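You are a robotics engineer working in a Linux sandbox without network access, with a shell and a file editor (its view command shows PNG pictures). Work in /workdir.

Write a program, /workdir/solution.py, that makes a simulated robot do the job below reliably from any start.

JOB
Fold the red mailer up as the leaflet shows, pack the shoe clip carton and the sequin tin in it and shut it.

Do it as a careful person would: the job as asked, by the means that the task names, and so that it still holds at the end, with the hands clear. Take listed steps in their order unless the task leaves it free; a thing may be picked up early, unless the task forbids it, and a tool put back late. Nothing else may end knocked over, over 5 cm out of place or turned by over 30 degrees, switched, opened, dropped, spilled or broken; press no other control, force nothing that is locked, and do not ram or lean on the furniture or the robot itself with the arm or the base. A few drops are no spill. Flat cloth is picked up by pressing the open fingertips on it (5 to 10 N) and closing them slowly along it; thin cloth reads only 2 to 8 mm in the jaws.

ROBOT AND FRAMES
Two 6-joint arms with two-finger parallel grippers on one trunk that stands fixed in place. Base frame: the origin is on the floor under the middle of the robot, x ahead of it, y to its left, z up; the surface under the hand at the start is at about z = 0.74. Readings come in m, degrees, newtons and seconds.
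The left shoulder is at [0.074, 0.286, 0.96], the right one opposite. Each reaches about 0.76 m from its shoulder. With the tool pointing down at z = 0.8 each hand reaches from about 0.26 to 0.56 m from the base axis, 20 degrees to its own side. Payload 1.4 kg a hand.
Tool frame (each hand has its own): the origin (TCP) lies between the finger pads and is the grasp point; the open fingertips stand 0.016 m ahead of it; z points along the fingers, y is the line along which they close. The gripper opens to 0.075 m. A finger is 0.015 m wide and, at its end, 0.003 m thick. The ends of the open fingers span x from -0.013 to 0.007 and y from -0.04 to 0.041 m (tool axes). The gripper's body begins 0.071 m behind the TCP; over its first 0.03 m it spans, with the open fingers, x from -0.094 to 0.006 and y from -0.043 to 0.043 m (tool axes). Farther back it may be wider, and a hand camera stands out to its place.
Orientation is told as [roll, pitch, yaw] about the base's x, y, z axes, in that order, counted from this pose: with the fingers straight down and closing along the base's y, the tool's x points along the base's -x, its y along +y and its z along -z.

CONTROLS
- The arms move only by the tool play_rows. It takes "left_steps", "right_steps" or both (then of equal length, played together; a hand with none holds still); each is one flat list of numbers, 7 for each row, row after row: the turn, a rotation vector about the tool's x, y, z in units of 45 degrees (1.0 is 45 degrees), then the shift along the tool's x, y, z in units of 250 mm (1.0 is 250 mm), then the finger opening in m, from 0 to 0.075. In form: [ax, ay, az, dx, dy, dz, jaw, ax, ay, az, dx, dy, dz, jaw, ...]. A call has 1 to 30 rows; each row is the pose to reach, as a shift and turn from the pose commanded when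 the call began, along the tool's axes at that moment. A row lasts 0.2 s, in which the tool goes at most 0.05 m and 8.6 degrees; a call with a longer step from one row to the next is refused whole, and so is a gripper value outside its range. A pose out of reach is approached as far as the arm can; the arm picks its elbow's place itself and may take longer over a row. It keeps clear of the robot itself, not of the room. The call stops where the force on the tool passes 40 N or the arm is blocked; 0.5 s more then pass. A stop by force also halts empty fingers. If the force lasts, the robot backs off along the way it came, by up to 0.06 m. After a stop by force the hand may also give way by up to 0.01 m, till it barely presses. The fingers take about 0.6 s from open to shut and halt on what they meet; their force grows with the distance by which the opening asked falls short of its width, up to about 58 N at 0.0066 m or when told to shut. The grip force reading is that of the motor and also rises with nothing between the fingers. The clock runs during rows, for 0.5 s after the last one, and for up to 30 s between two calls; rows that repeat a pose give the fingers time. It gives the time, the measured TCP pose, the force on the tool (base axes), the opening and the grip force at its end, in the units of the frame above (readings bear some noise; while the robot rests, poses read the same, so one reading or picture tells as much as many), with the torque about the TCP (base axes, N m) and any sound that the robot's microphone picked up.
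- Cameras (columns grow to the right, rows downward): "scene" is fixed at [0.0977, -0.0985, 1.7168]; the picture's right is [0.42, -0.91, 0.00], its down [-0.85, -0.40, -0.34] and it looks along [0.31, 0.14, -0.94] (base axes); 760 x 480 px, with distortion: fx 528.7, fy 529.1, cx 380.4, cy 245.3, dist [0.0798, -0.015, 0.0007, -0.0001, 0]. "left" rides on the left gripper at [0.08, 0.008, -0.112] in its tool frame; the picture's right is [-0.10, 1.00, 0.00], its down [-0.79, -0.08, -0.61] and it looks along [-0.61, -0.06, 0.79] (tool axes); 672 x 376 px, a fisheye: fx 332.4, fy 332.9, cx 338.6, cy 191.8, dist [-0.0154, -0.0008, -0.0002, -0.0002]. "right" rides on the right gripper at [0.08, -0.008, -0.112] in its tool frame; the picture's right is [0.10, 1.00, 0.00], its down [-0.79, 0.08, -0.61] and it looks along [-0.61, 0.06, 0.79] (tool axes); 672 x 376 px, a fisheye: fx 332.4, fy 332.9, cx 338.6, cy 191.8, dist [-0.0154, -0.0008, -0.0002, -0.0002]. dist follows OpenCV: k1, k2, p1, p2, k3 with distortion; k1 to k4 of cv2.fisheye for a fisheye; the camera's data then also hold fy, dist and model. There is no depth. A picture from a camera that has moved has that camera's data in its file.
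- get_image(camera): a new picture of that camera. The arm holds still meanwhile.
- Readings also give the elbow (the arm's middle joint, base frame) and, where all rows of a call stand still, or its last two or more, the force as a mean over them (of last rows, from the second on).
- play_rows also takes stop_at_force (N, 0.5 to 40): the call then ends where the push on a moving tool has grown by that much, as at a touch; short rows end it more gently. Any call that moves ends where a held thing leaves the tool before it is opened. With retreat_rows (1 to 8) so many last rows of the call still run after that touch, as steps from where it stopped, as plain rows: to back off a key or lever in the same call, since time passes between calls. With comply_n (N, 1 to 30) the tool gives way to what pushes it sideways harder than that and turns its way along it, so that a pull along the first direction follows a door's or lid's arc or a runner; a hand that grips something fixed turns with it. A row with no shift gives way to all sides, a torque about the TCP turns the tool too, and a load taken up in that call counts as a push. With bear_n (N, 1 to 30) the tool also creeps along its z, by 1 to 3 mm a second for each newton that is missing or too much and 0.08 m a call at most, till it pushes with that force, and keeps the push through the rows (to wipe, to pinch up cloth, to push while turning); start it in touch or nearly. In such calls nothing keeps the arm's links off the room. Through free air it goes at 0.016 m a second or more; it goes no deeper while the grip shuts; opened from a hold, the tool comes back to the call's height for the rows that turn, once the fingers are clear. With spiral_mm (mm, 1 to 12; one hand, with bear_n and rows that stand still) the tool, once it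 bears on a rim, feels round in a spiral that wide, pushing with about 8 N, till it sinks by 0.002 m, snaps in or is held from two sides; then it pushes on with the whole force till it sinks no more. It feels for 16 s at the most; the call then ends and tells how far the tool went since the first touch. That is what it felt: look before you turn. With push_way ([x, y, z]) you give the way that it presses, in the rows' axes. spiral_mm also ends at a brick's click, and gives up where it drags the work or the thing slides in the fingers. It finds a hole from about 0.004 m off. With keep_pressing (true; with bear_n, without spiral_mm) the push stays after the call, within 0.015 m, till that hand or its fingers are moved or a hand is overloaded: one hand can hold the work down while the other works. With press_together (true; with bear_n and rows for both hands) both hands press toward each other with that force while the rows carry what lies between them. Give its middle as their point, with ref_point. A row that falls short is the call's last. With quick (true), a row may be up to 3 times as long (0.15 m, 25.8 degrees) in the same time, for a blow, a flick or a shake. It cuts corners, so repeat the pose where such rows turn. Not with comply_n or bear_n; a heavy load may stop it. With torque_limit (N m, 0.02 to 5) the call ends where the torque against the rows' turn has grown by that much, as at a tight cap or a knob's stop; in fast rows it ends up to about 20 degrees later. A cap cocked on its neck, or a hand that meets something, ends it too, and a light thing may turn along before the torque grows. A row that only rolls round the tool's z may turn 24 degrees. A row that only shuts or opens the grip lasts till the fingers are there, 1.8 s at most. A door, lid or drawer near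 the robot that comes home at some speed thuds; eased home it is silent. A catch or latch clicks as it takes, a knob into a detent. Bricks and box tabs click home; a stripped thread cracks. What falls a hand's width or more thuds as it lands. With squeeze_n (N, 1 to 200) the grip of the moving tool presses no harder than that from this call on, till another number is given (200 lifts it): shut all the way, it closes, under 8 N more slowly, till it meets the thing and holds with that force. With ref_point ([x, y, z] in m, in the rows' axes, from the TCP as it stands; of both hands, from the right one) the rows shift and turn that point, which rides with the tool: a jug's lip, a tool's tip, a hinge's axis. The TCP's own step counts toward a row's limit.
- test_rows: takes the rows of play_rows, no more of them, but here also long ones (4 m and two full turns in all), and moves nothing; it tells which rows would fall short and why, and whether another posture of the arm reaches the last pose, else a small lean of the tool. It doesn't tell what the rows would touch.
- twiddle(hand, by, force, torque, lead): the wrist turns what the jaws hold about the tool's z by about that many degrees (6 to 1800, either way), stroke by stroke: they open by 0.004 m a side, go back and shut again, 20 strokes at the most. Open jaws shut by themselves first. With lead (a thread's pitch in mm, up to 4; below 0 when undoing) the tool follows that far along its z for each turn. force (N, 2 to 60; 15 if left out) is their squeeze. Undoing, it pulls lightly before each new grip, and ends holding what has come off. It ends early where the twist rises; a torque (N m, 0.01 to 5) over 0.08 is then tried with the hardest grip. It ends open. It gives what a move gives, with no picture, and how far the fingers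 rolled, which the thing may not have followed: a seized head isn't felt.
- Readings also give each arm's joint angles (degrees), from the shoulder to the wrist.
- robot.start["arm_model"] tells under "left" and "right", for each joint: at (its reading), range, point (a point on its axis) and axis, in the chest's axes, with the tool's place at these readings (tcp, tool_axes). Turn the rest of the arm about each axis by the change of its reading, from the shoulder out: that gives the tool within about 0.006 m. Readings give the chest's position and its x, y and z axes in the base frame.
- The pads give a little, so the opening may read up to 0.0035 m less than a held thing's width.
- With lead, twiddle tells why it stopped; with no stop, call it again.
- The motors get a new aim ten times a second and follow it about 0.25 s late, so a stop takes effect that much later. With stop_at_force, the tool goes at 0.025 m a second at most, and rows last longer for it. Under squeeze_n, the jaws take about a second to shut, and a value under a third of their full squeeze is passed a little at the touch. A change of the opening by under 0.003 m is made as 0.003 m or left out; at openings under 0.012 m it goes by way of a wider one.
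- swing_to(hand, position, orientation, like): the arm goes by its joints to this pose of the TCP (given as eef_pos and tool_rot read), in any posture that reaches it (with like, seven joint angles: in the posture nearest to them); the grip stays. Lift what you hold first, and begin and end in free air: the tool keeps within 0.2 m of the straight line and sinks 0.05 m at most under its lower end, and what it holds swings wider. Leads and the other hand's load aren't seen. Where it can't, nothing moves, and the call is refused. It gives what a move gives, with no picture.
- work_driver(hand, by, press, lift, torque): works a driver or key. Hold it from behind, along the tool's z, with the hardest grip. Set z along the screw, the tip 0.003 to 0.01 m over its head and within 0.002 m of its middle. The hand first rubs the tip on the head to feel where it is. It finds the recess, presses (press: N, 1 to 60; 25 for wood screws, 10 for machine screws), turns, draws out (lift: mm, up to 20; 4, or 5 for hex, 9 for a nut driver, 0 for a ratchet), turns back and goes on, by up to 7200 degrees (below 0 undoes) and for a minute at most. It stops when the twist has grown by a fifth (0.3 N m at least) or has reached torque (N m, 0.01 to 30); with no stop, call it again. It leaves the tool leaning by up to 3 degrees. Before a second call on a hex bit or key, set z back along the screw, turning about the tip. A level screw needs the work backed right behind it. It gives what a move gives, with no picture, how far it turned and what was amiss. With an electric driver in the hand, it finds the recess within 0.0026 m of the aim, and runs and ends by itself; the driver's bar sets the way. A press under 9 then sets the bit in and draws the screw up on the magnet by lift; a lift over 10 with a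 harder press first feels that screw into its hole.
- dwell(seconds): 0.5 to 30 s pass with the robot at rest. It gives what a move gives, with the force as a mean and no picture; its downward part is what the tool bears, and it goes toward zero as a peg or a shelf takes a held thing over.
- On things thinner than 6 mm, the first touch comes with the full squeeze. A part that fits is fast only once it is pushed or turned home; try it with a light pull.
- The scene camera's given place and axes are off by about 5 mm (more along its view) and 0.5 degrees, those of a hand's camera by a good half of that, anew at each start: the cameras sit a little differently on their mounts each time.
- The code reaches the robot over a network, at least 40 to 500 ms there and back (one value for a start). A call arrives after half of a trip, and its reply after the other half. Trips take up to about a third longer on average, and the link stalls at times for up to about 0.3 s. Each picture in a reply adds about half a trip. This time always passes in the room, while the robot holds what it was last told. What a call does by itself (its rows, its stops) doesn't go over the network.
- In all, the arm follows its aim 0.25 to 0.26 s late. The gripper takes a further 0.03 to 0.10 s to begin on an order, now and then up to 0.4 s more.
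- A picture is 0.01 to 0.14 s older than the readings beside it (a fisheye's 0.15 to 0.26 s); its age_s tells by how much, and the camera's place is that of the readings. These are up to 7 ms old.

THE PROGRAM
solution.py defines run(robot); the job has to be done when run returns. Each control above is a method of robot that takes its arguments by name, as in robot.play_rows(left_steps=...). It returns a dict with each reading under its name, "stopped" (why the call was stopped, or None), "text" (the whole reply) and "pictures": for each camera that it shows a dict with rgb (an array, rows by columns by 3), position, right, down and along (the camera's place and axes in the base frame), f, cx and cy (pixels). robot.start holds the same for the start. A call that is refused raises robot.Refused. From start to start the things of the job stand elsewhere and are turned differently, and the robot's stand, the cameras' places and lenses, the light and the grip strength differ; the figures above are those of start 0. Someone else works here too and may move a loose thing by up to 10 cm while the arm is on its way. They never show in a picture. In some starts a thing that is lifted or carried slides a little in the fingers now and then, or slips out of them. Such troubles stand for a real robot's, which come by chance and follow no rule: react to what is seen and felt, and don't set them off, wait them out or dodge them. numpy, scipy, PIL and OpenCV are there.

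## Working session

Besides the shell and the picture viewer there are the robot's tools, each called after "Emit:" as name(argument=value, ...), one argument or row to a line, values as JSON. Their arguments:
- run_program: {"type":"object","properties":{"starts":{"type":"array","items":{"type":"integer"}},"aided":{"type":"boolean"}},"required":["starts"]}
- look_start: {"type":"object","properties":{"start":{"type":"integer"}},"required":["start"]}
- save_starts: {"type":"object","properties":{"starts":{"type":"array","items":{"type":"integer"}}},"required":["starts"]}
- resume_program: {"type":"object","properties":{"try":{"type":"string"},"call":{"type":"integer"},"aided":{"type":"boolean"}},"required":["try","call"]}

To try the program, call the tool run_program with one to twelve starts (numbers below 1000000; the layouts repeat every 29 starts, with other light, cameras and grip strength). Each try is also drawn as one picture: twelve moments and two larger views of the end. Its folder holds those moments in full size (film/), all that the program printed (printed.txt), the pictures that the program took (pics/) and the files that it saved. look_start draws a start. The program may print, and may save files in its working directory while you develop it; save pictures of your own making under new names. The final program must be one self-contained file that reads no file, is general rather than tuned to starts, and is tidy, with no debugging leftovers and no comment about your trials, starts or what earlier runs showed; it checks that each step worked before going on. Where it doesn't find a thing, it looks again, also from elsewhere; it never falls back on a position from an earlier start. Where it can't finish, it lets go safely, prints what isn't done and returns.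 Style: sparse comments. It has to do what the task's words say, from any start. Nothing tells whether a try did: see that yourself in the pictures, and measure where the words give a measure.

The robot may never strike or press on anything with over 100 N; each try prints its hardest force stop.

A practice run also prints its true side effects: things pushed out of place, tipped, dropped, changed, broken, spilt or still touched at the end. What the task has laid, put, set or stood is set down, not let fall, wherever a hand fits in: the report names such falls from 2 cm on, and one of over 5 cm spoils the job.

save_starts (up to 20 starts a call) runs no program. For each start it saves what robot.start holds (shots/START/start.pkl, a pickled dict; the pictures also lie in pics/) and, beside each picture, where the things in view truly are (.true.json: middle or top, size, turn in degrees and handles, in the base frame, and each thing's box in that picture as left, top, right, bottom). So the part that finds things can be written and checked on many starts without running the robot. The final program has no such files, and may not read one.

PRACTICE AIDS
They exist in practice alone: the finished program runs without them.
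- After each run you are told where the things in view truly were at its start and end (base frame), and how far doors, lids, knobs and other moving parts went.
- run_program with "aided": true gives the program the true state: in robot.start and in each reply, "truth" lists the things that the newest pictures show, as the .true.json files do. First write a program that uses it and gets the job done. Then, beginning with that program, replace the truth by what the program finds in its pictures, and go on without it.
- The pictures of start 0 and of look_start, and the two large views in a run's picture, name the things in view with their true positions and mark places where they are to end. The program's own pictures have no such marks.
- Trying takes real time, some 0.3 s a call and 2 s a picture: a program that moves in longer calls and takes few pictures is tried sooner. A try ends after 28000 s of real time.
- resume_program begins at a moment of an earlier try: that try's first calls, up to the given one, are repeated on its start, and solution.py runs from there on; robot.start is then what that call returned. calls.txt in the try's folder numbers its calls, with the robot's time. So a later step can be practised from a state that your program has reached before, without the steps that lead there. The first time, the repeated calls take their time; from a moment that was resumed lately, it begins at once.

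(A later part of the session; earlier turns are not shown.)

Emit:
run_program(
  starts=[200,201,202,203,204,205,206,207,208,209,210,211],
)

```text
start 200: the program ran to its end; ended at 1377 s after 706 calls; force stops 0; side effects: none; picture: runs/106_start200/film.png
truly, at the start (base frame, m): red mailer middle [0.452, -0.048, 0.741], turned -59.0 degrees; shoe clip carton middle [0.51, -0.447, 0.748], turned -150.0 degrees; red mailer inside top [0.455, -0.046, 0.743], turned -59.0 degrees; sequin tin middle [0.477, 0.259, 0.748], turned -126.0 degrees; red mailer right front ear middle [0.438, -0.182, 0.741], turned to -0.0 degrees (shut 90.0, open 0.0); red mailer front wall middle [0.382, -0.09, 0.741], turned to 0.0 degrees (shut 90.0, open 0.0); red mailer right outer wall middle [0.512, -0.15, 0.741], turned to -0.0 degrees (shut 90.0, open 0.0); red mailer right wall top middle [0.529, -0.178, 0.741], turned to -0.0 degrees (shut 90.0, open 0.0); red mailer right inner wall middle [0.545, -0.206, 0.741], turned to -0.0 degrees (shut 90.0, open 0.0); red mailer left front ear middle [0.328, 0.003, 0.741], turned to -0.0 degrees (shut 90.0, open 0.0); red mailer right back ear middle [0.575, -0.1, 0.741], turned to 0.0 degrees (shut 90.0, open 0.0); red mailer left outer wall middle [0.391, 0.053, 0.741], turned to -0.0 degrees (shut 90.0, open 0.0); red mailer back wall middle [0.521, -0.007, 0.741], turned to -0.0 degrees (shut 90.0, open 0.0); red mailer left wall top middle [0.375, 0.081, 0.741], turned to -0.0 degrees (shut 90.0, open 0.0); red mailer left inner wall middle [0.358, 0.109, 0.741], turned to -0.0 degrees (shut 90.0, open 0.0); red mailer left back ear middle [0.465, 0.085, 0.741], turned to 0.0 degrees (shut 90.0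, open 0.0)
truly, at the end (base frame, m): red mailer middle [0.409, 0.003, 0.741], turned -66.0 degrees; red mailer left wall top middle [0.374, 0.081, 0.801], turned to 88.2 degrees (shut 90.0, open 0.0); red mailer left outer wall middle [0.373, 0.084, 0.771], turned to 89.5 degrees (shut 90.0, open 0.0); red mailer right wall top middle [0.444, -0.075, 0.801], turned to 89.4 degrees (shut 90.0, open 0.0); red mailer left inner wall middle [0.376, 0.077, 0.772], turned to 91.1 degrees (shut 90.0, open 0.0); red mailer right outer wall middle [0.446, -0.078, 0.771], turned to 89.5 degrees (shut 90.0, open 0.0); red mailer right inner wall middle [0.443, -0.071, 0.772], turned to 89.9 degrees (shut 90.0, open 0.0); red mailer front wall middle [0.362, -0.018, 0.771], turned to 89.2 degrees (shut 90.0, open 0.0); red mailer tuck flap middle [0.365, -0.017, 0.77], turned to 88.1 degrees (shut 90.0, open 0.0); red mailer back wall middle [0.456, 0.024, 0.771], turned to 91.2 degrees (shut 90.0, open 0.0); red mailer lid middle [0.41, 0.003, 0.798], turned to 91.5 degrees (shut 90.0, open 0.0); napkin middle [0.691, 0.511, 0.756], its own corners [[0.827, 0.509, 0.741], [0.727, 0.469, 0.742], [0.601, 0.572, 0.741], [0.707, 0.633, 0.741]], 31% lying open
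truly, parts that move: red mailer right front ear turns from 90 (shut) to 0 (open) degrees: -0 at the start, -23.4 to 157.3 on the way, 89.4 at the end; red mailer front wall turns from 90 (shut) to 0 (open) degrees: 0 at the start, 0 to 144.5 on the way, 89.2 at the end; red mailer right outer wall turns from 90 (shut) to 0 (open) degrees: -0 at the start, -0.3 to 90.4 on the way, 89.5 at the end; red mailer right wall top turns from 90 (shut) to 0 (open) degrees: -0 at the start, -0 to 98.2 on the way, 89.4 at the end; red mailer right inner wall turns from 90 (shut) to 0 (open) degrees: -0 at the start, -0 to 111.5 on the way, 89.9 at the end; red mailer left front ear turns from 90 (shut) to 0 (open) degrees: -0 at the start, -19.4 to 150.7 on the way, 89.4 at the end; red mailer right back ear turns from 90 (shut) to 0 (open) degrees: 0 at the start, -1.1 to 140.8 on the way, 89.4 at the end; red mailer left outer wall turns from 90 (shut) to 0 (open) degrees: -0 at the start, -0.3 to 93.2 on the way, 89.5 at the end
Done: laying the blank out.
Done: raising the front and back walls.
Done: turning the ears in.
Done: folding the side walls.
Done: packing the carton and the tin.
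Done: bending the wings and the tuck flap.
Done: shutting the lid.
The mailer is folded, packed and shut.

start 201: the program ran to its end; ended at 1423 s after 689 calls; force stops 0; side effects: none; picture: runs/106_start201/film.png
truly, at the start (base frame, m): red mailer middle [0.446, -0.019, 0.741], turned -91.0 degrees; shoe clip carton middle [0.442, -0.406, 0.748], turned -102.0 degrees; red mailer inside top [0.45, -0.02, 0.743], turned -91.0 degrees; sequin tin middle [0.474, 0.296, 0.748], turned -107.0 degrees; red mailer left front ear middle [0.368, 0.089, 0.741], turned to -0.0 degrees (shut 90.0, open 0.0); red mailer front wall middle [0.365, -0.018, 0.741], turned to 0.0 degrees (shut 90.0, open 0.0); red mailer left outer wall middle [0.447, 0.099, 0.741], turned to -0.0 degrees (shut 90.0, open 0.0); red mailer left wall top middle [0.448, 0.131, 0.741], turned to -0.0 degrees (shut 90.0, open 0.0); red mailer left inner wall middle [0.448, 0.163, 0.741], turned to -0.0 degrees (shut 90.0, open 0.0); red mailer right front ear middle [0.365, -0.126, 0.741], turned to -0.0 degrees (shut 90.0, open 0.0); red mailer right wall top middle [0.444, -0.17, 0.741], turned to -0.0 degrees (shut 90.0, open 0.0); red mailer right outer wall middle [0.445, -0.137, 0.741], turned to -0.0 degrees (shut 90.0, open 0.0); red mailer right inner wall middle [0.444, -0.202, 0.741], turned to -0.0 degrees (shut 90.0, open 0.0); red mailer left back ear middle [0.527, 0.087, 0.741], turned to 0.0 degrees (shut 90.0, open 0.0); red mailer back wall middle [0.527, -0.02, 0.741], turned to -0.0 degrees (shut 90.0, open 0.0); red mailer right back ear middle [0.524, -0.128, 0.741], turned to 0.0 degrees (shut 90.0, open 0.0)
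truly, at the end (base frame, m): red mailer middle [0.418, -0.002, 0.741], turned -67.0 degrees; red mailer left wall top middle [0.385, 0.077, 0.801], turned to 86.7 degrees (shut 90.0, open 0.0); red mailer right wall top middle [0.452, -0.08, 0.8], turned to 92.9 degrees (shut 90.0, open 0.0); red mailer left outer wall middle [0.383, 0.08, 0.771], turned to 89.5 degrees (shut 90.0, open 0.0); red mailer left inner wall middle [0.386, 0.073, 0.772], turned to 92.6 degrees (shut 90.0, open 0.0); red mailer right outer wall middle [0.454, -0.083, 0.771], turned to 89.5 degrees (shut 90.0, open 0.0); red mailer right inner wall middle [0.451, -0.076, 0.771], turned to 86.4 degrees (shut 90.0, open 0.0); red mailer front wall middle [0.371, -0.022, 0.771], turned to 89.2 degrees (shut 90.0, open 0.0); red mailer tuck flap middle [0.374, -0.021, 0.77], turned to 88.0 degrees (shut 90.0, open 0.0); red mailer lid middle [0.419, -0.001, 0.798], turned to 91.5 degrees (shut 90.0, open 0.0); red mailer back wall middle [0.465, 0.019, 0.771], turned to 91.2 degrees (shut 90.0, open 0.0); napkin middle [0.691, 0.561, 0.756], its own corners [[0.827, 0.559, 0.741], [0.727, 0.519, 0.742], [0.601, 0.622, 0.741], [0.707, 0.683, 0.741]], 31% lying open
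truly, parts that move: red mailer left front ear turns from 90 (shut) to 0 (open) degrees: -0 at the start, -19.8 to 157.9 on the way, 89.4 at the end; red mailer front wall turns from 90 (shut) to 0 (open) degrees: 0 at the start, 0 to 144.6 on the way, 89.2 at the end; red mailer left outer wall turns from 90 (shut) to 0 (open) degrees: -0 at the start, -0.2 to 94.8 on the way, 89.5 at the end; red mailer left wall top turns from 90 (shut) to 0 (open) degrees: -0 at the start, -0 to 88.9 on the way, 86.7 at the end; red mailer left inner wall turns from 90 (shut) to 0 (open) degrees: -0 at the start, -0.1 to 110.6 on the way, 92.6 at the end; red mailer right front ear turns from 90 (shut) to 0 (open) degrees: -0 at the start, -23.7 to 150.6 on the way, 89.4 at the end; red mailer right wall top turns from 90 (shut) to 0 (open) degrees: -0 at the start, -0.7 to 98.2 on the way, 92.9 at the end; red mailer right outer wall turns from 90 (shut) to 0 (open) degrees: -0 at the start, -0.2 to 90.4 on the way, 89.5 at the end
Done: laying the blank out.
Done: raising the front and back walls.
Done: turning the ears in.
Backing off: a move was cut short.
Done: folding the side walls.
Done: packing the carton and the tin.
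Done: bending the wings and the tuck flap.
Done: shutting the lid.
The mailer is folded, packed and shut.

start 202: the program ran to its end; ended at 1482 s after 782 calls; force stops 1, the hardest at 40 N; side effects: none; picture: runs/106_start202/film.png
truly, at the start (base frame, m): red mailer middle [0.401, 0.121, 0.741], turned -122.0 degrees; shoe clip carton middle [0.498, -0.279, 0.748], turned 21.0 degrees; red mailer inside top [0.405, 0.119, 0.743], turned -122.0 degrees; sequin tin middle [0.463, 0.409, 0.748], turned -69.0 degrees; red mailer right inner wall middle [0.303, -0.034, 0.741], turned to -0.0 degrees (shut 90.0, open 0.0); red mailer right wall top middle [0.321, -0.007, 0.741], turned to -0.0 degrees (shut 90.0, open 0.0); red mailer right outer wall middle [0.338, 0.021, 0.741], turned to -0.0 degrees (shut 90.0, open 0.0); red mailer right back ear middle [0.411, -0.012, 0.741], turned to 0.0 degrees (shut 90.0, open 0.0); red mailer right lid wing middle [0.484, -0.048, 0.741], turned to 0.0 degrees (shut 90.0, open 0.0); red mailer right front ear middle [0.276, 0.073, 0.741], turned to -0.0 degrees (shut 90.0, open 0.0); red mailer left front ear middle [0.391, 0.254, 0.741], turned to -0.0 degrees (shut 90.0, open 0.0); red mailer back wall middle [0.47, 0.078, 0.741], turned to -0.0 degrees (shut 90.0, open 0.0); red mailer front wall middle [0.333, 0.164, 0.741], turned to 0.0 degrees (shut 90.0, open 0.0); red mailer lid middle [0.537, 0.035, 0.741], turned to -0.0 degrees (shut 90.0, open 0.0); red mailer left outer wall middle [0.464, 0.221, 0.741], turned to -0.0 degrees (shut 90.0, open 0.0); red mailer left wall top middle [0.482, 0.248, 0.741], turned to -0.0 degrees (shut 90.0, open 0.0)
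truly, at the end (base frame, m): red mailer left wall top middle [0.381, 0.079, 0.801], turned to 85.3 degrees (shut 90.0, open 0.0); red mailer right wall top middle [0.448, -0.078, 0.8], turned to 92.7 degrees (shut 90.0, open 0.0); red mailer left outer wall middle [0.38, 0.082, 0.771], turned to 89.5 degrees (shut 90.0, open 0.0); red mailer right outer wall middle [0.449, -0.081, 0.771], turned to 89.5 degrees (shut 90.0, open 0.0); red mailer left inner wall middle [0.382, 0.075, 0.772], turned to 93.9 degrees (shut 90.0, open 0.0); red mailer right inner wall middle [0.446, -0.074, 0.772], turned to 86.6 degrees (shut 90.0, open 0.0); red mailer front wall middle [0.367, -0.02, 0.771], turned to 89.2 degrees (shut 90.0, open 0.0); red mailer tuck flap middle [0.369, -0.019, 0.77], turned to 88.0 degrees (shut 90.0, open 0.0); red mailer lid middle [0.415, 0.001, 0.798], turned to 91.5 degrees (shut 90.0, open 0.0); red mailer back wall middle [0.461, 0.02, 0.771], turned to 91.2 degrees (shut 90.0, open 0.0); laundry tub middle [0.72, -0.542, 0.785], turned 0.0 degrees
truly, parts that move: red mailer right inner wall turns from 90 (shut) to 0 (open) degrees: -0 at the start, -0.1 to 110.1 on the way, 86.6 at the end; red mailer right wall top turns from 90 (shut) to 0 (open) degrees: -0 at the start, -0 to 98.4 on the way, 92.7 at the end; red mailer right outer wall turns from 90 (shut) to 0 (open) degrees: -0 at the start, -0.2 to 90.4 on the way, 89.5 at the end; red mailer right back ear turns from 90 (shut) to 0 (open) degrees: 0 at the start, -1.1 to 144 on the way, 89.4 at the end; red mailer right lid wing turns from 90 (shut) to 0 (open) degrees: 0 at the start, 0 to 172 on the way, 103.1 at the end; red mailer right front ear turns from 90 (shut) to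 0 (open) degrees: -0 at the start, -24.1 to 156.6 on the way, 89.4 at the end; red mailer left front ear turns from 90 (shut) to 0 (open) degrees: -0 at the start, -19.7 to 158 on the way, 89.4 at the end; red mailer back wall turns from 90 (shut) to 0 (open) degrees: -0 at the start, -0.1 to 140.4 on the way, 91.2 at the end
Done: laying the blank out.
Backing off: a move was cut short.
Done: raising the front and back walls.
Done: turning the ears in.
Done: folding the side walls.
Done: packing the carton and the tin.
Done: bending the wings and the tuck flap.
Done: shutting the lid.
The mailer is folded, packed and shut.

start 203: the program ran to its end; ended at 1500 s after 704 calls; force stops 0; side effects: none; picture: runs/106_start203/film.png
truly, at the start (base frame, m): red mailer middle [0.334, -0.085, 0.741], turned -80.0 degrees; shoe clip carton middle [0.344, -0.351, 0.748], turned 165.0 degrees; red mailer inside top [0.337, -0.085, 0.743], turned -80.0 degrees; sequin tin middle [0.37, 0.195, 0.748], turned -64.0 degrees; red mailer left outer wall middle [0.313, 0.031, 0.741], turned to -0.0 degrees (shut 90.0, open 0.0); red mailer left front ear middle [0.237, 0.007, 0.741], turned to -0.0 degrees (shut 90.0, open 0.0); red mailer left wall top middle [0.307, 0.063, 0.741], turned to -0.0 degrees (shut 90.0, open 0.0); red mailer right front ear middle [0.274, -0.205, 0.741], turned to -0.0 degrees (shut 90.0, open 0.0); red mailer right inner wall middle [0.365, -0.266, 0.741], turned to -0.0 degrees (shut 90.0, open 0.0); red mailer right wall top middle [0.36, -0.234, 0.741], turned to -0.0 degrees (shut 90.0, open 0.0); red mailer left inner wall middle [0.302, 0.095, 0.741], turned to -0.0 degrees (shut 90.0, open 0.0); red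 mailer right outer wall middle [0.354, -0.202, 0.741], turned to -0.0 degrees (shut 90.0, open 0.0); red mailer left back ear middle [0.393, 0.034, 0.741], turned to 0.0 degrees (shut 90.0, open 0.0); red mailer front wall middle [0.254, -0.099, 0.741], turned to 0.0 degrees (shut 90.0, open 0.0); red mailer right back ear middle [0.43, -0.178, 0.741], turned to 0.0 degrees (shut 90.0, open 0.0); red mailer back wall middle [0.413, -0.071, 0.741], turned to -0.0 degrees (shut 90.0, open 0.0)
truly, at the end (base frame, m): red mailer middle [0.41, 0.003, 0.741], turned -66.0 degrees; red mailer left wall top middle [0.376, 0.081, 0.801], turned to 90.1 degrees (shut 90.0, open 0.0); red mailer left outer wall middle [0.375, 0.084, 0.771], turned to 89.5 degrees (shut 90.0, open 0.0); red mailer left inner wall middle [0.377, 0.077, 0.772], turned to 89.2 degrees (shut 90.0, open 0.0); red mailer right wall top middle [0.445, -0.075, 0.801], turned to 89.0 degrees (shut 90.0, open 0.0); red mailer right outer wall middle [0.446, -0.078, 0.771], turned to 89.5 degrees (shut 90.0, open 0.0); red mailer right inner wall middle [0.443, -0.072, 0.772], turned to 90.3 degrees (shut 90.0, open 0.0); red mailer back wall middle [0.457, 0.023, 0.771], turned to 91.2 degrees (shut 90.0, open 0.0); red mailer front wall middle [0.363, -0.018, 0.771], turned to 89.2 degrees (shut 90.0, open 0.0); red mailer lid middle [0.411, 0.003, 0.798], turned to 91.5 degrees (shut 90.0, open 0.0); red mailer tuck flap middle [0.366, -0.017, 0.77], turned to 88.1 degrees (shut 90.0, open 0.0); napkin middle [0.591, 0.511, 0.756], its own corners [[0.727, 0.509, 0.741], [0.627, 0.469, 0.742], [0.501, 0.572, 0.741], [0.607, 0.633, 0.741]], 31% lying open; mailer leaflet middle [0.759, -0.036, 0.873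], turned -95.0 degrees
truly, parts that move: red mailer left outer wall turns from 90 (shut) to 0 (open) degrees: -0 at the start, -0.2 to 92.6 on the way, 89.5 at the end; red mailer left front ear turns from 90 (shut) to 0 (open) degrees: -0 at the start, -19.7 to 157.5 on the way, 89.4 at the end; red mailer left wall top turns from 90 (shut) to 0 (open) degrees: -0 at the start, -0.1 to 92.3 on the way, 90.1 at the end; red mailer right front ear turns from 90 (shut) to 0 (open) degrees: -0 at the start, -21.9 to 158.3 on the way, 89.4 at the end; red mailer right inner wall turns from 90 (shut) to 0 (open) degrees: -0 at the start, -0.1 to 101.6 on the way, 90.3 at the end; red mailer right wall top turns from 90 (shut) to 0 (open) degrees: -0 at the start, -0.1 to 99 on the way, 89 at the end; red mailer left inner wall turns from 90 (shut) to 0 (open) degrees: -0 at the start, -0 to 107.8 on the way, 89.2 at the end; red mailer right outer wall turns from 90 (shut) to 0 (open) degrees: -0 at the start, -0.2 to 90.4 on the way, 89.5 at the end
Done: laying the blank out.
Done: raising the front and back walls.
Done: turning the ears in.
Done: folding the side walls.
Done: packing the carton and the tin.
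Done: bending the wings and the tuck flap.
Done: shutting the lid.
The mailer is folded, packed and shut.

start 204: the program ran to its end; ended at 1307 s after 706 calls; force stops 0; side effects: none; picture: runs/106_start204/film.png
truly, at the start (base frame, m): red mailer middle [0.305, 0.02, 0.741], turned -104.0 degrees; shoe clip carton middle [0.412, -0.326, 0.748], turned 68.0 degrees; red mailer inside top [0.309, 0.019, 0.743], turned -104.0 degrees; sequin tin middle [0.393, 0.295, 0.748], turned -112.0 degrees; red mailer right inner wall middle [0.261, -0.157, 0.741], turned to -0.0 degrees (shut 90.0, open 0.0); red mailer right wall top middle [0.269, -0.126, 0.741], turned to -0.0 degrees (shut 90.0, open 0.0); red mailer right outer wall middle [0.277, -0.094, 0.741], turned to -0.0 degrees (shut 90.0, open 0.0); red mailer right back ear middle [0.357, -0.103, 0.741], turned to 0.0 degrees (shut 90.0, open 0.0); red mailer left front ear middle [0.253, 0.144, 0.741], turned to -0.0 degrees (shut 90.0, open 0.0); red mailer left wall top middle [0.341, 0.167, 0.741], turned to -0.0 degrees (shut 90.0, open 0.0); red mailer left outer wall middle [0.333, 0.135, 0.741], turned to -0.0 degrees (shut 90.0, open 0.0); red mailer left inner wall middle [0.349, 0.198, 0.741], turned to -0.0 degrees (shut 90.0, open 0.0); red mailer right front ear middle [0.202, -0.065, 0.741], turned to -0.0 degrees (shut 90.0, open 0.0); red mailer right lid wing middle [0.437, -0.114, 0.741], turned to 0.0 degrees (shut 90.0, open 0.0); red mailer left back ear middle [0.408, 0.106, 0.741], turned to 0.0 degrees (shut 90.0, open 0.0); red mailer front wall middle [0.227, 0.039, 0.741], turned to 0.0 degrees (shut 90.0, open 0.0)
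truly, at the end (base frame, m): red mailer left wall top middle [0.375, 0.076, 0.801], turned to 87.6 degrees (shut 90.0, open 0.0); red mailer right wall top middle [0.443, -0.081, 0.801], turned to 89.6 degrees (shut 90.0, open 0.0); red mailer left outer wall middle [0.374, 0.079, 0.771], turned to 89.5 degrees (shut 90.0, open 0.0); red mailer left inner wall middle [0.377, 0.072, 0.772], turned to 91.7 degrees (shut 90.0, open 0.0); red mailer right outer wall middle [0.444, -0.084, 0.771], turned to 89.5 degrees (shut 90.0, open 0.0); red mailer right inner wall middle [0.441, -0.077, 0.772], turned to 89.7 degrees (shut 90.0, open 0.0); red mailer front wall middle [0.361, -0.023, 0.771], turned to 89.2 degrees (shut 90.0, open 0.0); red mailer tuck flap middle [0.364, -0.022, 0.77], turned to 88.0 degrees (shut 90.0, open 0.0); red mailer back wall middle [0.456, 0.018, 0.771], turned to 91.2 degrees (shut 90.0, open 0.0); red mailer lid middle [0.409, -0.002, 0.798], turned to 91.5 degrees (shut 90.0, open 0.0); laundry tub middle [0.62, -0.592, 0.785], turned 0.0 degrees; blue t-shirt middle [0.629, -0.595, 0.776], its own corners (two of the hem, then the upper outer ends) [[0.625, -0.516, 0.745], [0.633, -0.588, 0.745], [0.531, -0.644, 0.745], [0.706, -0.54, 0.745]], the middle of its top edge [0.606, -0.679, 0.749], 20% lying open; napkin middle [0.591, 0.611, 0.756], its own corners [[0.727, 0.609, 0.741], [0.627, 0.569, 0.742], [0.501, 0.672, 0.741], [0.607, 0.733, 0.741]], 31% lying open
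truly, parts that move: red mailer right inner wall turns from 90 (shut) to 0 (open) degrees: -0 at the start, -0.1 to 107 on the way, 89.7 at the end; red mailer right wall top turns from 90 (shut) to 0 (open) degrees: -0 at the start, -0.1 to 98.1 on the way, 89.6 at the end; red mailer right outer wall turns from 90 (shut) to 0 (open) degrees: -0 at the start, -0.3 to 90.4 on the way, 89.5 at the end; red mailer right back ear turns from 90 (shut) to 0 (open) degrees: 0 at the start, -1.1 to 143.5 on the way, 89.4 at the end; red mailer left front ear turns from 90 (shut) to 0 (open) degrees: -0 at the start, -19.2 to 150.9 on the way, 89.4 at the end; red mailer left wall top turns from 90 (shut) to 0 (open) degrees: -0 at the start, -0.2 to 90.3 on the way, 87.6 at the end; red mailer left outer wall turns from 90 (shut) to 0 (open) degrees: -0 at the start, -0.2 to 92.8 on the way, 89.5 at the end; red mailer left inner wall turns from 90 (shut) to 0 (open) degrees: -0 at the start, -0.1 to 108.8 on the way, 91.7 at the end
Done: laying the blank out.
Done: raising the front and back walls.
Done: turning the ears in.
Done: folding the side walls.
Backing off: a move was cut short.
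Done: packing the carton and the tin.
Done: bending the wings and the tuck flap.
Done: shutting the lid.
The mailer is folded, packed and shut.

start 205: the program ran to its end; ended at 1376 s after 718 calls; force stops 0; side effects: none; picture: runs/106_start205/film.png
truly, at the start (base frame, m): red mailer middle [0.435, -0.092, 0.741], turned -101.0 degrees; shoe clip carton middle [0.517, -0.404, 0.748], turned -3.0 degrees; red mailer inside top [0.439, -0.093, 0.743], turned -101.0 degrees; sequin tin middle [0.481, 0.206, 0.748], turned -104.0 degrees; red mailer right inner wall middle [0.399, -0.271, 0.741], turned to -0.0 degrees (shut 90.0, open 0.0); red mailer right wall top middle [0.406, -0.24, 0.741], turned to -0.0 degrees (shut 90.0, open 0.0); red mailer right front ear middle [0.336, -0.181, 0.741], turned to -0.0 degrees (shut 90.0, open 0.0); red mailer left inner wall middle [0.471, 0.087, 0.741], turned to -0.0 degrees (shut 90.0, open 0.0); red mailer right outer wall middle [0.412, -0.207, 0.741], turned to -0.0 degrees (shut 90.0, open 0.0); napkin middle [0.691, 0.461, 0.756], its own corners [[0.827, 0.459, 0.741], [0.727, 0.419, 0.742], [0.601, 0.522, 0.741], [0.707, 0.583, 0.741]], 31% lying open
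truly, at the end (base frame, m): red mailer left wall top middle [0.378, 0.074, 0.801], turned to 85.4 degrees (shut 90.0, open 0.0); red mailer right wall top middle [0.448, -0.082, 0.801], turned to 89.1 degrees (shut 90.0, open 0.0); red mailer left outer wall middle [0.377, 0.077, 0.771], turned to 89.5 degrees (shut 90.0, open 0.0); red mailer left inner wall middle [0.38, 0.07, 0.772], turned to 93.9 degrees (shut 90.0, open 0.0); red mailer right outer wall middle [0.449, -0.085, 0.771], turned to 89.5 degrees (shut 90.0, open 0.0); red mailer right inner wall middle [0.446, -0.078, 0.772], turned to 90.2 degrees (shut 90.0, open 0.0); red mailer front wall middle [0.366, -0.025, 0.771], turned to 89.2 degrees (shut 90.0, open 0.0); red mailer tuck flap middle [0.368, -0.024, 0.77], turned to 88.0 degrees (shut 90.0, open 0.0); red mailer back wall middle [0.46, 0.017, 0.771], turned to 91.2 degrees (shut 90.0, open 0.0); red mailer lid middle [0.413, -0.004, 0.798], turned to 91.5 degrees (shut 90.0, open 0.0); napkin middle [0.691, 0.461, 0.756], its own corners [[0.827, 0.459, 0.741], [0.727, 0.419, 0.742], [0.601, 0.522, 0.741], [0.707, 0.583, 0.741]], 31% lying open
truly, parts that move: red mailer right inner wall turns from 90 (shut) to 0 (open) degrees: -0 at the start, -0.1 to 110.5 on the way, 90.2 at the end; red mailer right wall top turns from 90 (shut) to 0 (open) degrees: -0 at the start, -0 to 98.4 on the way, 89.1 at the end; red mailer right front ear turns from 90 (shut) to 0 (open) degrees: -0 at the start, -22.5 to 157.2 on the way, 89.4 at the end; red mailer left inner wall turns from 90 (shut) to 0 (open) degrees: -0 at the start, -0 to 110.6 on the way, 93.9 at the end; red mailer right outer wall turns from 90 (shut) to 0 (open) degrees: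 -0 at the start, -0.3 to 90.4 on the way, 89.5 at the end; red mailer right back ear turns from 90 (shut) to 0 (open) degrees: 0 at the start, -1.1 to 142.7 on the way, 89.4 at the end; red mailer front wall turns from 90 (shut) to 0 (open) degrees: 0 at the start, 0 to 144.4 on the way, 89.2 at the end; red mailer left front ear turns from 90 (shut) to 0 (open) degrees: -0 at the start, -19.4 to 160.5 on the way, 89.4 at the end
Done: laying the blank out.
Done: raising the front and back walls.
Done: turning the ears in.
Done: folding the side walls.
Done: packing the carton and the tin.
Done: bending the wings and the tuck flap.
Done: shutting the lid.
The mailer is folded, packed and shut.

start 206: the program ran to its end; ended at 1326 s after 708 calls; force stops 0; side effects: none; picture: runs/106_start206/film.png
truly, at the start (base frame, m): red mailer middle [0.429, 0.121, 0.741], turned -109.0 degrees; shoe clip carton middle [0.463, -0.22, 0.748], turned 52.0 degrees; red mailer inside top [0.432, 0.119, 0.743], turned -109.0 degrees; sequin tin middle [0.465, 0.395, 0.748], turned -94.0 degrees; laundry tub middle [0.67, -0.542, 0.785], turned 0.0 degrees; blue t-shirt middle [0.68, -0.545, 0.776], its own corners (two of the hem, then the upper outer ends) [[0.675, -0.466, 0.745], [0.683, -0.538, 0.745], [0.581, -0.594, 0.745], [0.756, -0.49, 0.745]], the middle of its top edge [0.657, -0.629, 0.749], 20% lying open; red mailer left front ear middle [0.389, 0.248, 0.741], turned to -0.0 degrees (shut 90.0, open 0.0); red mailer left inner wall middle [0.489, 0.293, 0.741], turned to -0.0 degrees (shut 90.0, open 0.0); napkin middle [0.64, 0.661, 0.756], its own corners [[0.776, 0.66, 0.741], [0.677, 0.62, 0.742], [0.55, 0.722, 0.741],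 [0.656, 0.783, 0.741]], 31% lying open; red mailer left wall top middle [0.478, 0.263, 0.741], turned to -0.0 degrees (shut 90.0, open 0.0); red mailer left outer wall middle [0.467, 0.232, 0.741], turned to -0.0 degrees (shut 90.0, open 0.0)
truly, at the end (base frame, m): red mailer middle [0.417, 0.007, 0.741], turned -66.0 degrees; red mailer left wall top middle [0.382, 0.085, 0.8], turned to 91.9 degrees (shut 90.0, open 0.0); red mailer left outer wall middle [0.381, 0.088, 0.771], turned to 89.5 degrees (shut 90.0, open 0.0); red mailer right wall top middle [0.451, -0.071, 0.8], turned to 91.9 degrees (shut 90.0, open 0.0); red mailer left inner wall middle [0.384, 0.081, 0.772], turned to 87.4 degrees (shut 90.0, open 0.0); red mailer right outer wall middle [0.452, -0.074, 0.771], turned to 89.5 degrees (shut 90.0, open 0.0); red mailer right inner wall middle [0.449, -0.068, 0.772], turned to 87.4 degrees (shut 90.0, open 0.0); red mailer front wall middle [0.369, -0.014, 0.771], turned to 89.2 degrees (shut 90.0, open 0.0); red mailer tuck flap middle [0.372, -0.013, 0.77], turned to 88.1 degrees (shut 90.0, open 0.0); red mailer back wall middle [0.463, 0.027, 0.771], turned to 91.2 degrees (shut 90.0, open 0.0); red mailer lid middle [0.417, 0.007, 0.798], turned to 91.5 degrees (shut 90.0, open 0.0); laundry tub middle [0.67, -0.542, 0.785], turned 0.0 degrees; blue t-shirt middle [0.68, -0.545, 0.776], its own corners (two of the hem, then the upper outer ends) [[0.675, -0.466, 0.745], [0.683, -0.538, 0.745], [0.581, -0.594, 0.745], [0.756, -0.49, 0.745]], the middle of its top edge [0.657, -0.629, 0.749], 20% lying open
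truly, parts that move: red mailer left front ear turns from 90 (shut) to 0 (open) degrees: -0 at the start, -19.6 to 153.6 on the way, 89.4 at the end; red mailer left inner wall turns from 90 (shut) to 0 (open) degrees: -0 at the start, -0 to 111.2 on the way, 87.4 at the end; red mailer left wall top turns from 90 (shut) to 0 (open) degrees: -0 at the start, -0 to 94.8 on the way, 91.9 at the end; red mailer left outer wall turns from 90 (shut) to 0 (open) degrees: -0 at the start, -0.3 to 93 on the way, 89.5 at the end; red mailer front wall turns from 90 (shut) to 0 (open) degrees: 0 at the start, 0 to 144.6 on the way, 89.2 at the end; red mailer right front ear turns from 90 (shut) to 0 (open) degrees: -0 at the start, -23.4 to 158.8 on the way, 89.4 at the end; red mailer right inner wall turns from 90 (shut) to 0 (open) degrees: -0 at the start, -0.1 to 111.1 on the way, 87.4 at the end; red mailer left back ear turns from 90 (shut) to 0 (open) degrees: 0 at the start, -17.6 to 143.9 on the way, 89.4 at the end
Done: laying the blank out.
Done: raising the front and back walls.
Done: turning the ears in.
Done: folding the side walls.
Done: packing the carton and the tin.
Done: bending the wings and the tuck flap.
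Done: shutting the lid.
The mailer is folded, packed and shut.

start 207: the program ran to its end; ended at 1364 s after 735 calls; force stops 0; side effects: none; picture: runs/106_start207/film.png
truly, at the start (base frame, m): red mailer middle [0.475, -0.055, 0.741], turned -51.0 degrees; shoe clip carton middle [0.548, -0.405, 0.748], turned -132.0 degrees; red mailer inside top [0.479, -0.052, 0.743], turned -51.0 degrees; sequin tin middle [0.507, 0.264, 0.748], turned -60.0 degrees; red mailer left inner wall middle [0.36, 0.087, 0.741], turned to -0.0 degrees (shut 90.0, open 0.0); red mailer left wall top middle [0.38, 0.063, 0.741], turned to -0.0 degrees (shut 90.0, open 0.0); red mailer left front ear middle [0.346, -0.021, 0.741], turned to -0.0 degrees (shut 90.0, open 0.0); red mailer left outer wall middle [0.401, 0.037, 0.741], turned to -0.0 degrees (shut 90.0, open 0.0); red mailer left back ear middle [0.47, 0.079, 0.741], turned to 0.0 degrees (shut 90.0, open 0.0); red mailer front wall middle [0.413, -0.105, 0.741], turned to 0.0 degrees (shut 90.0, open 0.0); red mailer left lid wing middle [0.538, 0.123, 0.741], turned to 0.0 degrees (shut 90.0, open 0.0); red mailer back wall middle [0.539, -0.003, 0.741], turned to -0.0 degrees (shut 90.0, open 0.0); red mailer lid middle [0.6, 0.046, 0.741], turned to -0.0 degrees (shut 90.0, open 0.0); red mailer right front ear middle [0.481, -0.188, 0.741], turned to -0.0 degrees (shut 90.0, open 0.0)
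truly, at the end (base frame, m): red mailer left wall top middle [0.379, 0.078, 0.8], turned to 90.7 degrees (shut 90.0, open 0.0); red mailer left outer wall middle [0.377, 0.081, 0.771], turned to 89.5 degrees (shut 90.0, open 0.0); red mailer right wall top middle [0.449, -0.077, 0.801], turned to 88.8 degrees (shut 90.0, open 0.0); red mailer left inner wall middle [0.38, 0.075, 0.772], turned to 88.6 degrees (shut 90.0, open 0.0); red mailer left lid wing middle [0.385, 0.067, 0.777], turned to 103.1 degrees (shut 90.0, open 0.0); red mailer right outer wall middle [0.45, -0.08, 0.771], turned to 89.5 degrees (shut 90.0, open 0.0); red mailer right inner wall middle [0.447, -0.074, 0.772], turned to 90.5 degrees (shut 90.0, open 0.0); red mailer front wall middle [0.366, -0.021, 0.771], turned to 89.2 degrees (shut 90.0, open 0.0); red mailer back wall middle [0.46, 0.021, 0.771], turned to 91.2 degrees (shut 90.0, open 0.0); red mailer tuck flap middle [0.369, -0.02, 0.77], turned to 88.0 degrees (shut 90.0, open 0.0); red mailer lid middle [0.414, 0.001, 0.798], turned to 91.5 degrees (shut 90.0, open 0.0)
truly, parts that move: red mailer left inner wall turns from 90 (shut) to 0 (open) degrees: -0 at the start, -0 to 111.6 on the way, 88.6 at the end; red mailer left wall top turns from 90 (shut) to 0 (open) degrees: -0 at the start, -0 to 94.9 on the way, 90.7 at the end; red mailer left front ear turns from 90 (shut) to 0 (open) degrees: -0 at the start, -19.5 to 161.8 on the way, 89.4 at the end; red mailer left outer wall turns from 90 (shut) to 0 (open) degrees: -0 at the start, -0.3 to 93.9 on the way, 89.5 at the end; red mailer left back ear turns from 90 (shut) to 0 (open) degrees: 0 at the start, -17.6 to 140.9 on the way, 89.4 at the end; red mailer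 front wall turns from 90 (shut) to 0 (open) degrees: 0 at the start, 0 to 144.5 on the way, 89.2 at the end; red mailer left lid wing turns from 90 (shut) to 0 (open) degrees: 0 at the start, -9.7 to 172 on the way, 103.1 at the end; red mailer back wall turns from 90 (shut) to 0 (open) degrees: -0 at the start, -0.2 to 140.7 on the way, 91.2 at the end
Done: laying the blank out.
Done: raising the front and back walls.
Done: turning the ears in.
Done: folding the side walls.
Done: packing the carton and the tin.
Done: bending the wings and the tuck flap.
Done: shutting the lid.
The mailer is folded, packed and shut.

start 208: the program ran to its end; ended at 1382 s after 742 calls; force stops 1, the hardest at 40 N; side effects: none; picture: runs/106_start208/film.png
truly, at the start (base frame, m): red mailer middle [0.474, -0.001, 0.741], turned -111.0 degrees; shoe clip carton middle [0.481, -0.412, 0.748], turned 129.0 degrees; red mailer inside top [0.478, -0.002, 0.743], turned -111.0 degrees; sequin tin middle [0.493, 0.251, 0.748], turned -76.0 degrees; red mailer right inner wall middle [0.41, -0.172, 0.741], turned to -0.0 degrees (shut 90.0, open 0.0); red mailer right front ear middle [0.362, -0.073, 0.741], turned to -0.0 degrees (shut 90.0, open 0.0); red mailer right wall top middle [0.421, -0.142, 0.741], turned to -0.0 degrees (shut 90.0, open 0.0); red mailer right outer wall middle [0.433, -0.111, 0.741], turned to -0.0 degrees (shut 90.0, open 0.0); red mailer right back ear middle [0.511, -0.13, 0.741], turned to 0.0 degrees (shut 90.0, open 0.0); red mailer front wall middle [0.399, 0.027, 0.741], turned to 0.0 degrees (shut 90.0, open 0.0); napkin middle [0.691, 0.511, 0.756], its own corners [[0.827, 0.509, 0.741], [0.727, 0.469,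 0.742], [0.601, 0.572, 0.741], [0.707, 0.633, 0.741]], 31% lying open; red mailer back wall middle [0.55, -0.03, 0.741], turned to -0.0 degrees (shut 90.0, open 0.0); red mailer right lid wing middle [0.59, -0.15, 0.741], turned to 0.0 degrees (shut 90.0, open 0.0); red mailer left front ear middle [0.438, 0.128, 0.741], turned to -0.0 degrees (shut 90.0, open 0.0); red mailer left inner wall middle [0.539, 0.17, 0.741], turned to -0.0 degrees (shut 90.0, open 0.0); red mailer lid middle [0.625, -0.058, 0.741], turned to -0.0 degrees (shut 90.0, open 0.0)
truly, at the end (base frame, m): red mailer middle [0.424, 0.001, 0.741], turned -67.0 degrees; red mailer left wall top middle [0.391, 0.08, 0.801], turned to 86.7 degrees (shut 90.0, open 0.0); red mailer left outer wall middle [0.39, 0.083, 0.771], turned to 89.5 degrees (shut 90.0, open 0.0); red mailer right wall top middle [0.458, -0.077, 0.8], turned to 91.8 degrees (shut 90.0, open 0.0); red mailer left inner wall middle [0.393, 0.076, 0.772], turned to 92.6 degrees (shut 90.0, open 0.0); red mailer right outer wall middle [0.459, -0.08, 0.771], turned to 89.5 degrees (shut 90.0, open 0.0); red mailer right inner wall middle [0.456, -0.074, 0.772], turned to 87.5 degrees (shut 90.0, open 0.0); red mailer front wall middle [0.377, -0.019, 0.771], turned to 89.2 degrees (shut 90.0, open 0.0); red mailer tuck flap middle [0.38, -0.018, 0.77], turned to 88.1 degrees (shut 90.0, open 0.0); red mailer back wall middle [0.471, 0.021, 0.771], turned to 91.2 degrees (shut 90.0, open 0.0); red mailer lid middle [0.425, 0.001, 0.798], turned to 91.5 degrees (shut 90.0, open 0.0); napkin middle [0.691, 0.511, 0.756], its own corners [[0.827, 0.509, 0.741], [0.727, 0.469, 0.742], [0.601, 0.572, 0.741], [0.707, 0.633, 0.741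]], 31% lying open
truly, parts that move: red mailer right inner wall turns from 90 (shut) to 0 (open) degrees: -0 at the start, -0 to 109.5 on the way, 87.5 at the end; red mailer right front ear turns from 90 (shut) to 0 (open) degrees: -0 at the start, -24.2 to 155.1 on the way, 89.4 at the end; red mailer right wall top turns from 90 (shut) to 0 (open) degrees: -0 at the start, -0.8 to 98.4 on the way, 91.8 at the end; red mailer right outer wall turns from 90 (shut) to 0 (open) degrees: -0 at the start, -0.2 to 90.4 on the way, 89.5 at the end; red mailer right back ear turns from 90 (shut) to 0 (open) degrees: 0 at the start, -1.1 to 142 on the way, 89.4 at the end; red mailer front wall turns from 90 (shut) to 0 (open) degrees: 0 at the start, 0 to 144.4 on the way, 89.2 at the end; red mailer back wall turns from 90 (shut) to 0 (open) degrees: -0 at the start, -0.1 to 140.4 on the way, 91.2 at the end; red mailer right lid wing turns from 90 (shut) to 0 (open) degrees: 0 at the start, 0 to 172 on the way, 103.1 at the end
Done: laying the blank out.
Backing off: a move was cut short.
Done: raising the front and back walls.
Done: turning the ears in.
Done: folding the side walls.
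Done: packing the carton and the tin.
Done: bending the wings and the tuck flap.
Done: shutting the lid.
The mailer is folded, packed and shut.

start 209: the program ran to its end; ended at 1446 s after 692 calls; force stops 0; side effects: none; picture: runs/106_start209/film.png
truly, at the start (base frame, m): red mailer middle [0.481, -0.085, 0.741], turned -90.0 degrees; shoe clip carton middle [0.569, -0.346, 0.748], turned 46.0 degrees; red mailer inside top [0.485, -0.085, 0.743], turned -90.0 degrees; sequin tin middle [0.539, 0.191, 0.748], turned -94.0 degrees; red mailer right inner wall middle [0.482, -0.268, 0.741], turned to -0.0 degrees (shut 90.0, open 0.0); red mailer right wall top middle [0.482, -0.236, 0.741], turned to -0.0 degrees (shut 90.0, open 0.0); napkin middle [0.741, 0.511, 0.756], its own corners [[0.877, 0.509, 0.741], [0.777, 0.469, 0.742], [0.651, 0.572, 0.741], [0.757, 0.633, 0.741]], 31% lying open; red mailer right front ear middle [0.402, -0.193, 0.741], turned to -0.0 degrees (shut 90.0, open 0.0); red mailer left inner wall middle [0.479, 0.098, 0.741], turned to -0.0 degrees (shut 90.0, open 0.0)
truly, at the end (base frame, m): red mailer middle [0.411, 0.002, 0.741], turned -67.0 degrees; red mailer left wall top middle [0.377, 0.08, 0.801], turned to 89.8 degrees (shut 90.0, open 0.0); red mailer left outer wall middle [0.376, 0.083, 0.771], turned to 89.5 degrees (shut 90.0, open 0.0); red mailer right wall top middle [0.445, -0.076, 0.8], turned to 90.5 degrees (shut 90.0, open 0.0); red mailer left inner wall middle [0.379, 0.077, 0.772], turned to 89.5 degrees (shut 90.0, open 0.0); red mailer right outer wall middle [0.447, -0.079, 0.771], turned to 89.5 degrees (shut 90.0, open 0.0); red mailer right inner wall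 middle [0.444, -0.073, 0.772], turned to 88.8 degrees (shut 90.0, open 0.0); red mailer front wall middle [0.364, -0.019, 0.771], turned to 89.2 degrees (shut 90.0, open 0.0); red mailer back wall middle [0.458, 0.022, 0.771], turned to 91.2 degrees (shut 90.0, open 0.0); red mailer tuck flap middle [0.367, -0.018, 0.77], turned to 88.0 degrees (shut 90.0, open 0.0); red mailer lid middle [0.412, 0.002, 0.798], turned to 91.5 degrees (shut 90.0, open 0.0); napkin middle [0.741, 0.511, 0.756], its own corners [[0.877, 0.509, 0.741], [0.777, 0.469, 0.742], [0.651, 0.572, 0.741], [0.757, 0.633, 0.741]], 31% lying open
truly, parts that move: red mailer right inner wall turns from 90 (shut) to 0 (open) degrees: -0 at the start, -0 to 110 on the way, 88.8 at the end; red mailer right wall top turns from 90 (shut) to 0 (open) degrees: -0 at the start, -0.1 to 98.2 on the way, 90.5 at the end; red mailer right front ear turns from 90 (shut) to 0 (open) degrees: -0 at the start, -23.3 to 155.9 on the way, 89.4 at the end; red mailer left inner wall turns from 90 (shut) to 0 (open) degrees: -0 at the start, -0 to 111.3 on the way, 89.5 at the end; red mailer right outer wall turns from 90 (shut) to 0 (open) degrees: -0 at the start, -0.2 to 90.4 on the way, 89.5 at the end; red mailer front wall turns from 90 (shut) to 0 (open) degrees: 0 at the start, 0 to 144.6 on the way, 89.2 at the end; red mailer left wall top turns from 90 (shut) to 0 (open) degrees: -0 at the start, -0 to 93.1 on the way, 89.8 at the end; red mailer left front ear turns from 90 (shut) to 0 (open) degrees: -0 at the start, -20.1 to 153 on the way, 89.4 at the end
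Done: laying the blank out.
Done: raising the front and back walls.
Done: turning the ears in.
Done: folding the side walls.
Done: packing the carton and the tin.
Done: bending the wings and the tuck flap.
Done: shutting the lid.
The mailer is folded, packed and shut.

start 210: the program ran to its end; ended at 1554 s after 712 calls; force stops 1, the hardest at 40 N; side effects: none; picture: runs/106_start210/film.png
truly, at the start (base frame, m): red mailer middle [0.392, 0.059, 0.741], turned -91.0 degrees; shoe clip carton middle [0.505, -0.282, 0.748], turned -129.0 degrees; red mailer inside top [0.396, 0.059, 0.743], turned -91.0 degrees; sequin tin middle [0.476, 0.313, 0.748], turned -119.0 degrees; red mailer left inner wall middle [0.394, 0.242, 0.741], turned to -0.0 degrees (shut 90.0, open 0.0); red mailer left wall top middle [0.394, 0.21, 0.741], turned to -0.0 degrees (shut 90.0, open 0.0); red mailer left front ear middle [0.314, 0.168, 0.741], turned to -0.0 degrees (shut 90.0, open 0.0); red mailer left outer wall middle [0.393, 0.177, 0.741], turned to -0.0 degrees (shut 90.0, open 0.0); red mailer right inner wall middle [0.39, -0.123, 0.741], turned to -0.0 degrees (shut 90.0, open 0.0)
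truly, at the end (base frame, m): red mailer middle [0.411, 0.001, 0.741], turned -65.0 degrees; red mailer left wall top middle [0.375, 0.079, 0.801], turned to 84.9 degrees (shut 90.0, open 0.0); red mailer right wall top middle [0.447, -0.076, 0.801], turned to 90.0 degrees (shut 90.0, open 0.0); red mailer left outer wall middle [0.373, 0.082, 0.771], turned to 89.5 degrees (shut 90.0, open 0.0); red mailer left inner wall middle [0.376, 0.075, 0.772], turned to 94.4 degrees (shut 90.0, open 0.0); red mailer right outer wall middle [0.449, -0.079, 0.771], turned to 89.5 degrees (shut 90.0, open 0.0); red mailer right inner wall middle [0.446, -0.072, 0.772], turned to 89.3 degrees (shut 90.0, open 0.0); red mailer front wall middle [0.364, -0.021, 0.771], turned to 89.2 degrees (shut 90.0, open 0.0); red mailer tuck flap middle [0.367, -0.019, 0.77], turned to 88.1 degrees (shut 90.0, open 0.0); red mailer back wall middle [0.457, 0.023, 0.771], turned to 91.2 degrees (shut 90.0, open 0.0); red mailer lid middle [0.411, 0.002, 0.798], turned to 91.5 degrees (shut 90.0, open 0.0)
truly, parts that move: red mailer left inner wall turns from 90 (shut) to 0 (open) degrees: -0 at the start, -0 to 108.8 on the way, 94.4 at the end; red mailer left wall top turns from 90 (shut) to 0 (open) degrees: -0 at the start, -2.3 to 89.3 on the way, 84.9 at the end; red mailer left front ear turns from 90 (shut) to 0 (open) degrees: -0 at the start, -20.2 to 158.1 on the way, 89.4 at the end; red mailer left outer wall turns from 90 (shut) to 0 (open) degrees: -0 at the start, -0.2 to 92.1 on the way, 89.5 at the end; red mailer right inner wall turns from 90 (shut) to 0 (open) degrees: -0 at the start, -0.1 to 110 on the way, 89.3 at the end; red mailer left back ear turns from 90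 (shut) to 0 (open) degrees: 0 at the start, -18.2 to 143.5 on the way, 89.4 at the end; red mailer right wall top turns from 90 (shut) to 0 (open) degrees: -0 at the start, -2.1 to 98.2 on the way, 90 at the end; red mailer front wall turns from 90 (shut) to 0 (open) degrees: 0 at the start, 0 to 144.6 on the way, 89.2 at the end
Done: laying the blank out.
Done: raising the front and back walls.
Done: turning the ears in.
Backing off: a move was cut short.
Done: folding the side walls.
Done: packing the carton and the tin.
Done: bending the wings and the tuck flap.
Done: shutting the lid.
The mailer is folded, packed and shut.

start 211: the program ran to its end; ended at 1429 s after 725 calls; force stops 0; side effects: none; picture: runs/106_start211/film.png
truly, at the start (base frame, m): red mailer middle [0.344, -0.078, 0.741], turned -105.0 degrees; shoe clip carton middle [0.424, -0.365, 0.748], turned 110.0 degrees; red mailer inside top [0.348, -0.079, 0.743], turned -105.0 degrees; sequin tin middle [0.445, 0.215, 0.748], turned -113.0 degrees; red mailer right inner wall middle [0.297, -0.255, 0.741], turned to -0.0 degrees (shut 90.0, open 0.0); red mailer right wall top middle [0.305, -0.224, 0.741], turned to -0.0 degrees (shut 90.0, open 0.0); red mailer right outer wall middle [0.314, -0.192, 0.741], turned to -0.0 degrees (shut 90.0, open 0.0); red mailer left front ear middle [0.295, 0.046, 0.741], turned to -0.0 degrees (shut 90.0, open 0.0); red mailer right back ear middle [0.393, -0.203, 0.741], turned to 0.0 degrees (shut 90.0, open 0.0); red mailer right front ear middle [0.24, -0.162, 0.741], turned to -0.0 degrees (shut 90.0, open 0.0); red mailer left outer wall middle [0.374, 0.036, 0.741], turned to -0.0 degrees (shut 90.0, open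 0.0); red mailer left wall top middle [0.383, 0.067, 0.741], turned to -0.0 degrees (shut 90.0, open 0.0); red mailer front wall middle [0.266, -0.058, 0.741], turned to 0.0 degrees (shut 90.0, open 0.0); red mailer left inner wall middle [0.391, 0.098, 0.741], turned to -0.0 degrees (shut 90.0, open 0.0); red mailer right lid wing middle [0.474, -0.215, 0.741], turned to 0.0 degrees (shut 90.0, open 0.0); red mailer back wall middle [0.422, -0.099, 0.741], turned to -0.0 degrees (shut 90.0, open 0.0)
truly, at the end (base frame, m): red mailer middle [0.415, -0.004, 0.741], turned -66.0 degrees; red mailer left wall top middle [0.381, 0.074, 0.8], turned to 91.2 degrees (shut 90.0, open 0.0); red mailer left outer wall middle [0.38, 0.077, 0.771], turned to 89.5 degrees (shut 90.0, open 0.0); red mailer right wall top middle [0.45, -0.082, 0.8], turned to 90.9 degrees (shut 90.0, open 0.0); red mailer left inner wall middle [0.382, 0.071, 0.772], turned to 88.1 degrees (shut 90.0, open 0.0); red mailer left lid wing middle [0.387, 0.063, 0.777], turned to 103.0 degrees (shut 90.0, open 0.0); red mailer right outer wall middle [0.451, -0.085, 0.771], turned to 89.5 degrees (shut 90.0, open 0.0); red mailer right inner wall middle [0.448, -0.078, 0.772], turned to 88.4 degrees (shut 90.0, open 0.0); red mailer front wall middle [0.368, -0.025, 0.771], turned to 89.2 degrees (shut 90.0, open 0.0); red mailer tuck flap middle [0.371, -0.024, 0.77], turned to 88.0 degrees (shut 90.0, open 0.0); red mailer back wall middle [0.462, 0.017, 0.771], turned to 91.2 degrees (shut 90.0, open 0.0); red mailer lid middle [0.416, -0.004, 0.798], turned to 91.5 degrees (shut 90.0, open 0.0); napkin middle [0.641, 0.511, 0.756], its own corners [[0.777, 0.509, 0.741], [0.677, 0.469, 0.742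], [0.551, 0.572, 0.741], [0.657, 0.633, 0.741]], 31% lying open
truly, parts that move: red mailer right inner wall turns from 90 (shut) to 0 (open) degrees: -0 at the start, -0.1 to 109.3 on the way, 88.4 at the end; red mailer right wall top turns from 90 (shut) to 0 (open) degrees: -0 at the start, -0.1 to 98.3 on the way, 90.9 at the end; red mailer right outer wall turns from 90 (shut) to 0 (open) degrees: -0 at the start, -0.3 to 90.4 on the way, 89.5 at the end; red mailer left front ear turns from 90 (shut) to 0 (open) degrees: -0 at the start, -19.6 to 162.4 on the way, 89.4 at the end; red mailer right back ear turns from 90 (shut) to 0 (open) degrees: 0 at the start, -1.1 to 142.7 on the way, 89.4 at the end; red mailer right front ear turns from 90 (shut) to 0 (open) degrees: -0 at the start, -23 to 154.4 on the way, 89.4 at the end; red mailer left outer wall turns from 90 (shut) to 0 (open) degrees: -0 at the start, -0.3 to 92.5 on the way, 89.5 at the end; red mailer left wall top turns from 90 (shut) to 0 (open) degrees: -0 at the start, -0 to 93.7 on the way, 91.2 at the end
Done: laying the blank out.
Done: raising the front and back walls.
Done: turning the ears in.
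Done: folding the side walls.
Done: packing the carton and the tin.
Done: bending the wings and the tuck flap.
Done: shutting the lid.
The mailer is folded, packed and shut.
```

```bash
cd /workdir; cp -r src src_106; cp solution.py w/solution_106.py; ls runs/106_start200 runs/106_start200/film; for s in 201 202 204 208 210; do echo == $s; grep -n -i "stop\|slip\|left the\|thud" runs/106_start$s/calls.txt | cut -c1-330 | head -8; done; head -c 1200 runs/106_start200/calls.txt
```

```text
runs/106_start200:
calls.txt
film
film.png
pics
printed.txt
solution.py

runs/106_start200/film:
00_0s.png
01_73s.png
02_122s.png
03_228s.png
04_395s.png
05_574s.png
06_669s.png
07_850s.png
08_1038s.png
09_1256s.png
10_1326s.png
11_1377s.png
== 201
== 202
== 204
== 208
== 210
1 0.8 s swing_to
2 1.7 s swing_to
3 4.2 s play_rows
4 4.4 s get_image
5 4.6 s get_image
6 4.9 s get_image
7 9.1 s play_rows
8 9.3 s get_image
9 9.5 s get_image
10 13.6 s play_rows
11 13.7 s get_image
12 14.0 s get_image
13 18.3 s play_rows
14 18.4 s get_image
15 18.7 s get_image
16 23.5 s play_rows
17 23.6 s get_image
18 23.9 s get_image
19 24.8 s get_image
20 29.1 s play_rows
21 34.6 s play_rows
22 34.8 s get_image
23 35.7 s get_image
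24 41.2 s play_rows
25 41.4 s get_image
26 43.2 s play_rows
27 44.1 s play_rows
28 45.0 s play_rows
29 46.1 s play_rows
30 47.8 s play_rows
31 48.9 s play_rows
32 49.8 s play_rows
33 50.8 s play_rows
34 52.7 s play_rows
35 53.8 s dwell
36 55.0 s dwell
37 56.2 s play_rows
38 58.4 s play_rows
39 59.2 s play_rows
40 60.9 s play_rows
41 63.4 s play_rows
42 63.5 s get_image
43 65.0 s play_rows
44 68.2 s play_rows
45 68.4 s get_image
46 68.7 s get_image
47 73.2 s play_rows
48 73.4 s get_image
49 75.2 s play_rows
50 76.0 s play_rows
51 77.7 s play_rows
52 79.8 s play_rows
53 81.0 s dwell
54 82.3 s play_rows
55 84.5 s play_rows
56 85.4 s play_rows
57 87.1 s play_rows
58 89.5 s play_rows
59 89.6 s get_image
60 92.3 s play_rows
61 94.8 s play_rows
62 95.0 s ge
```

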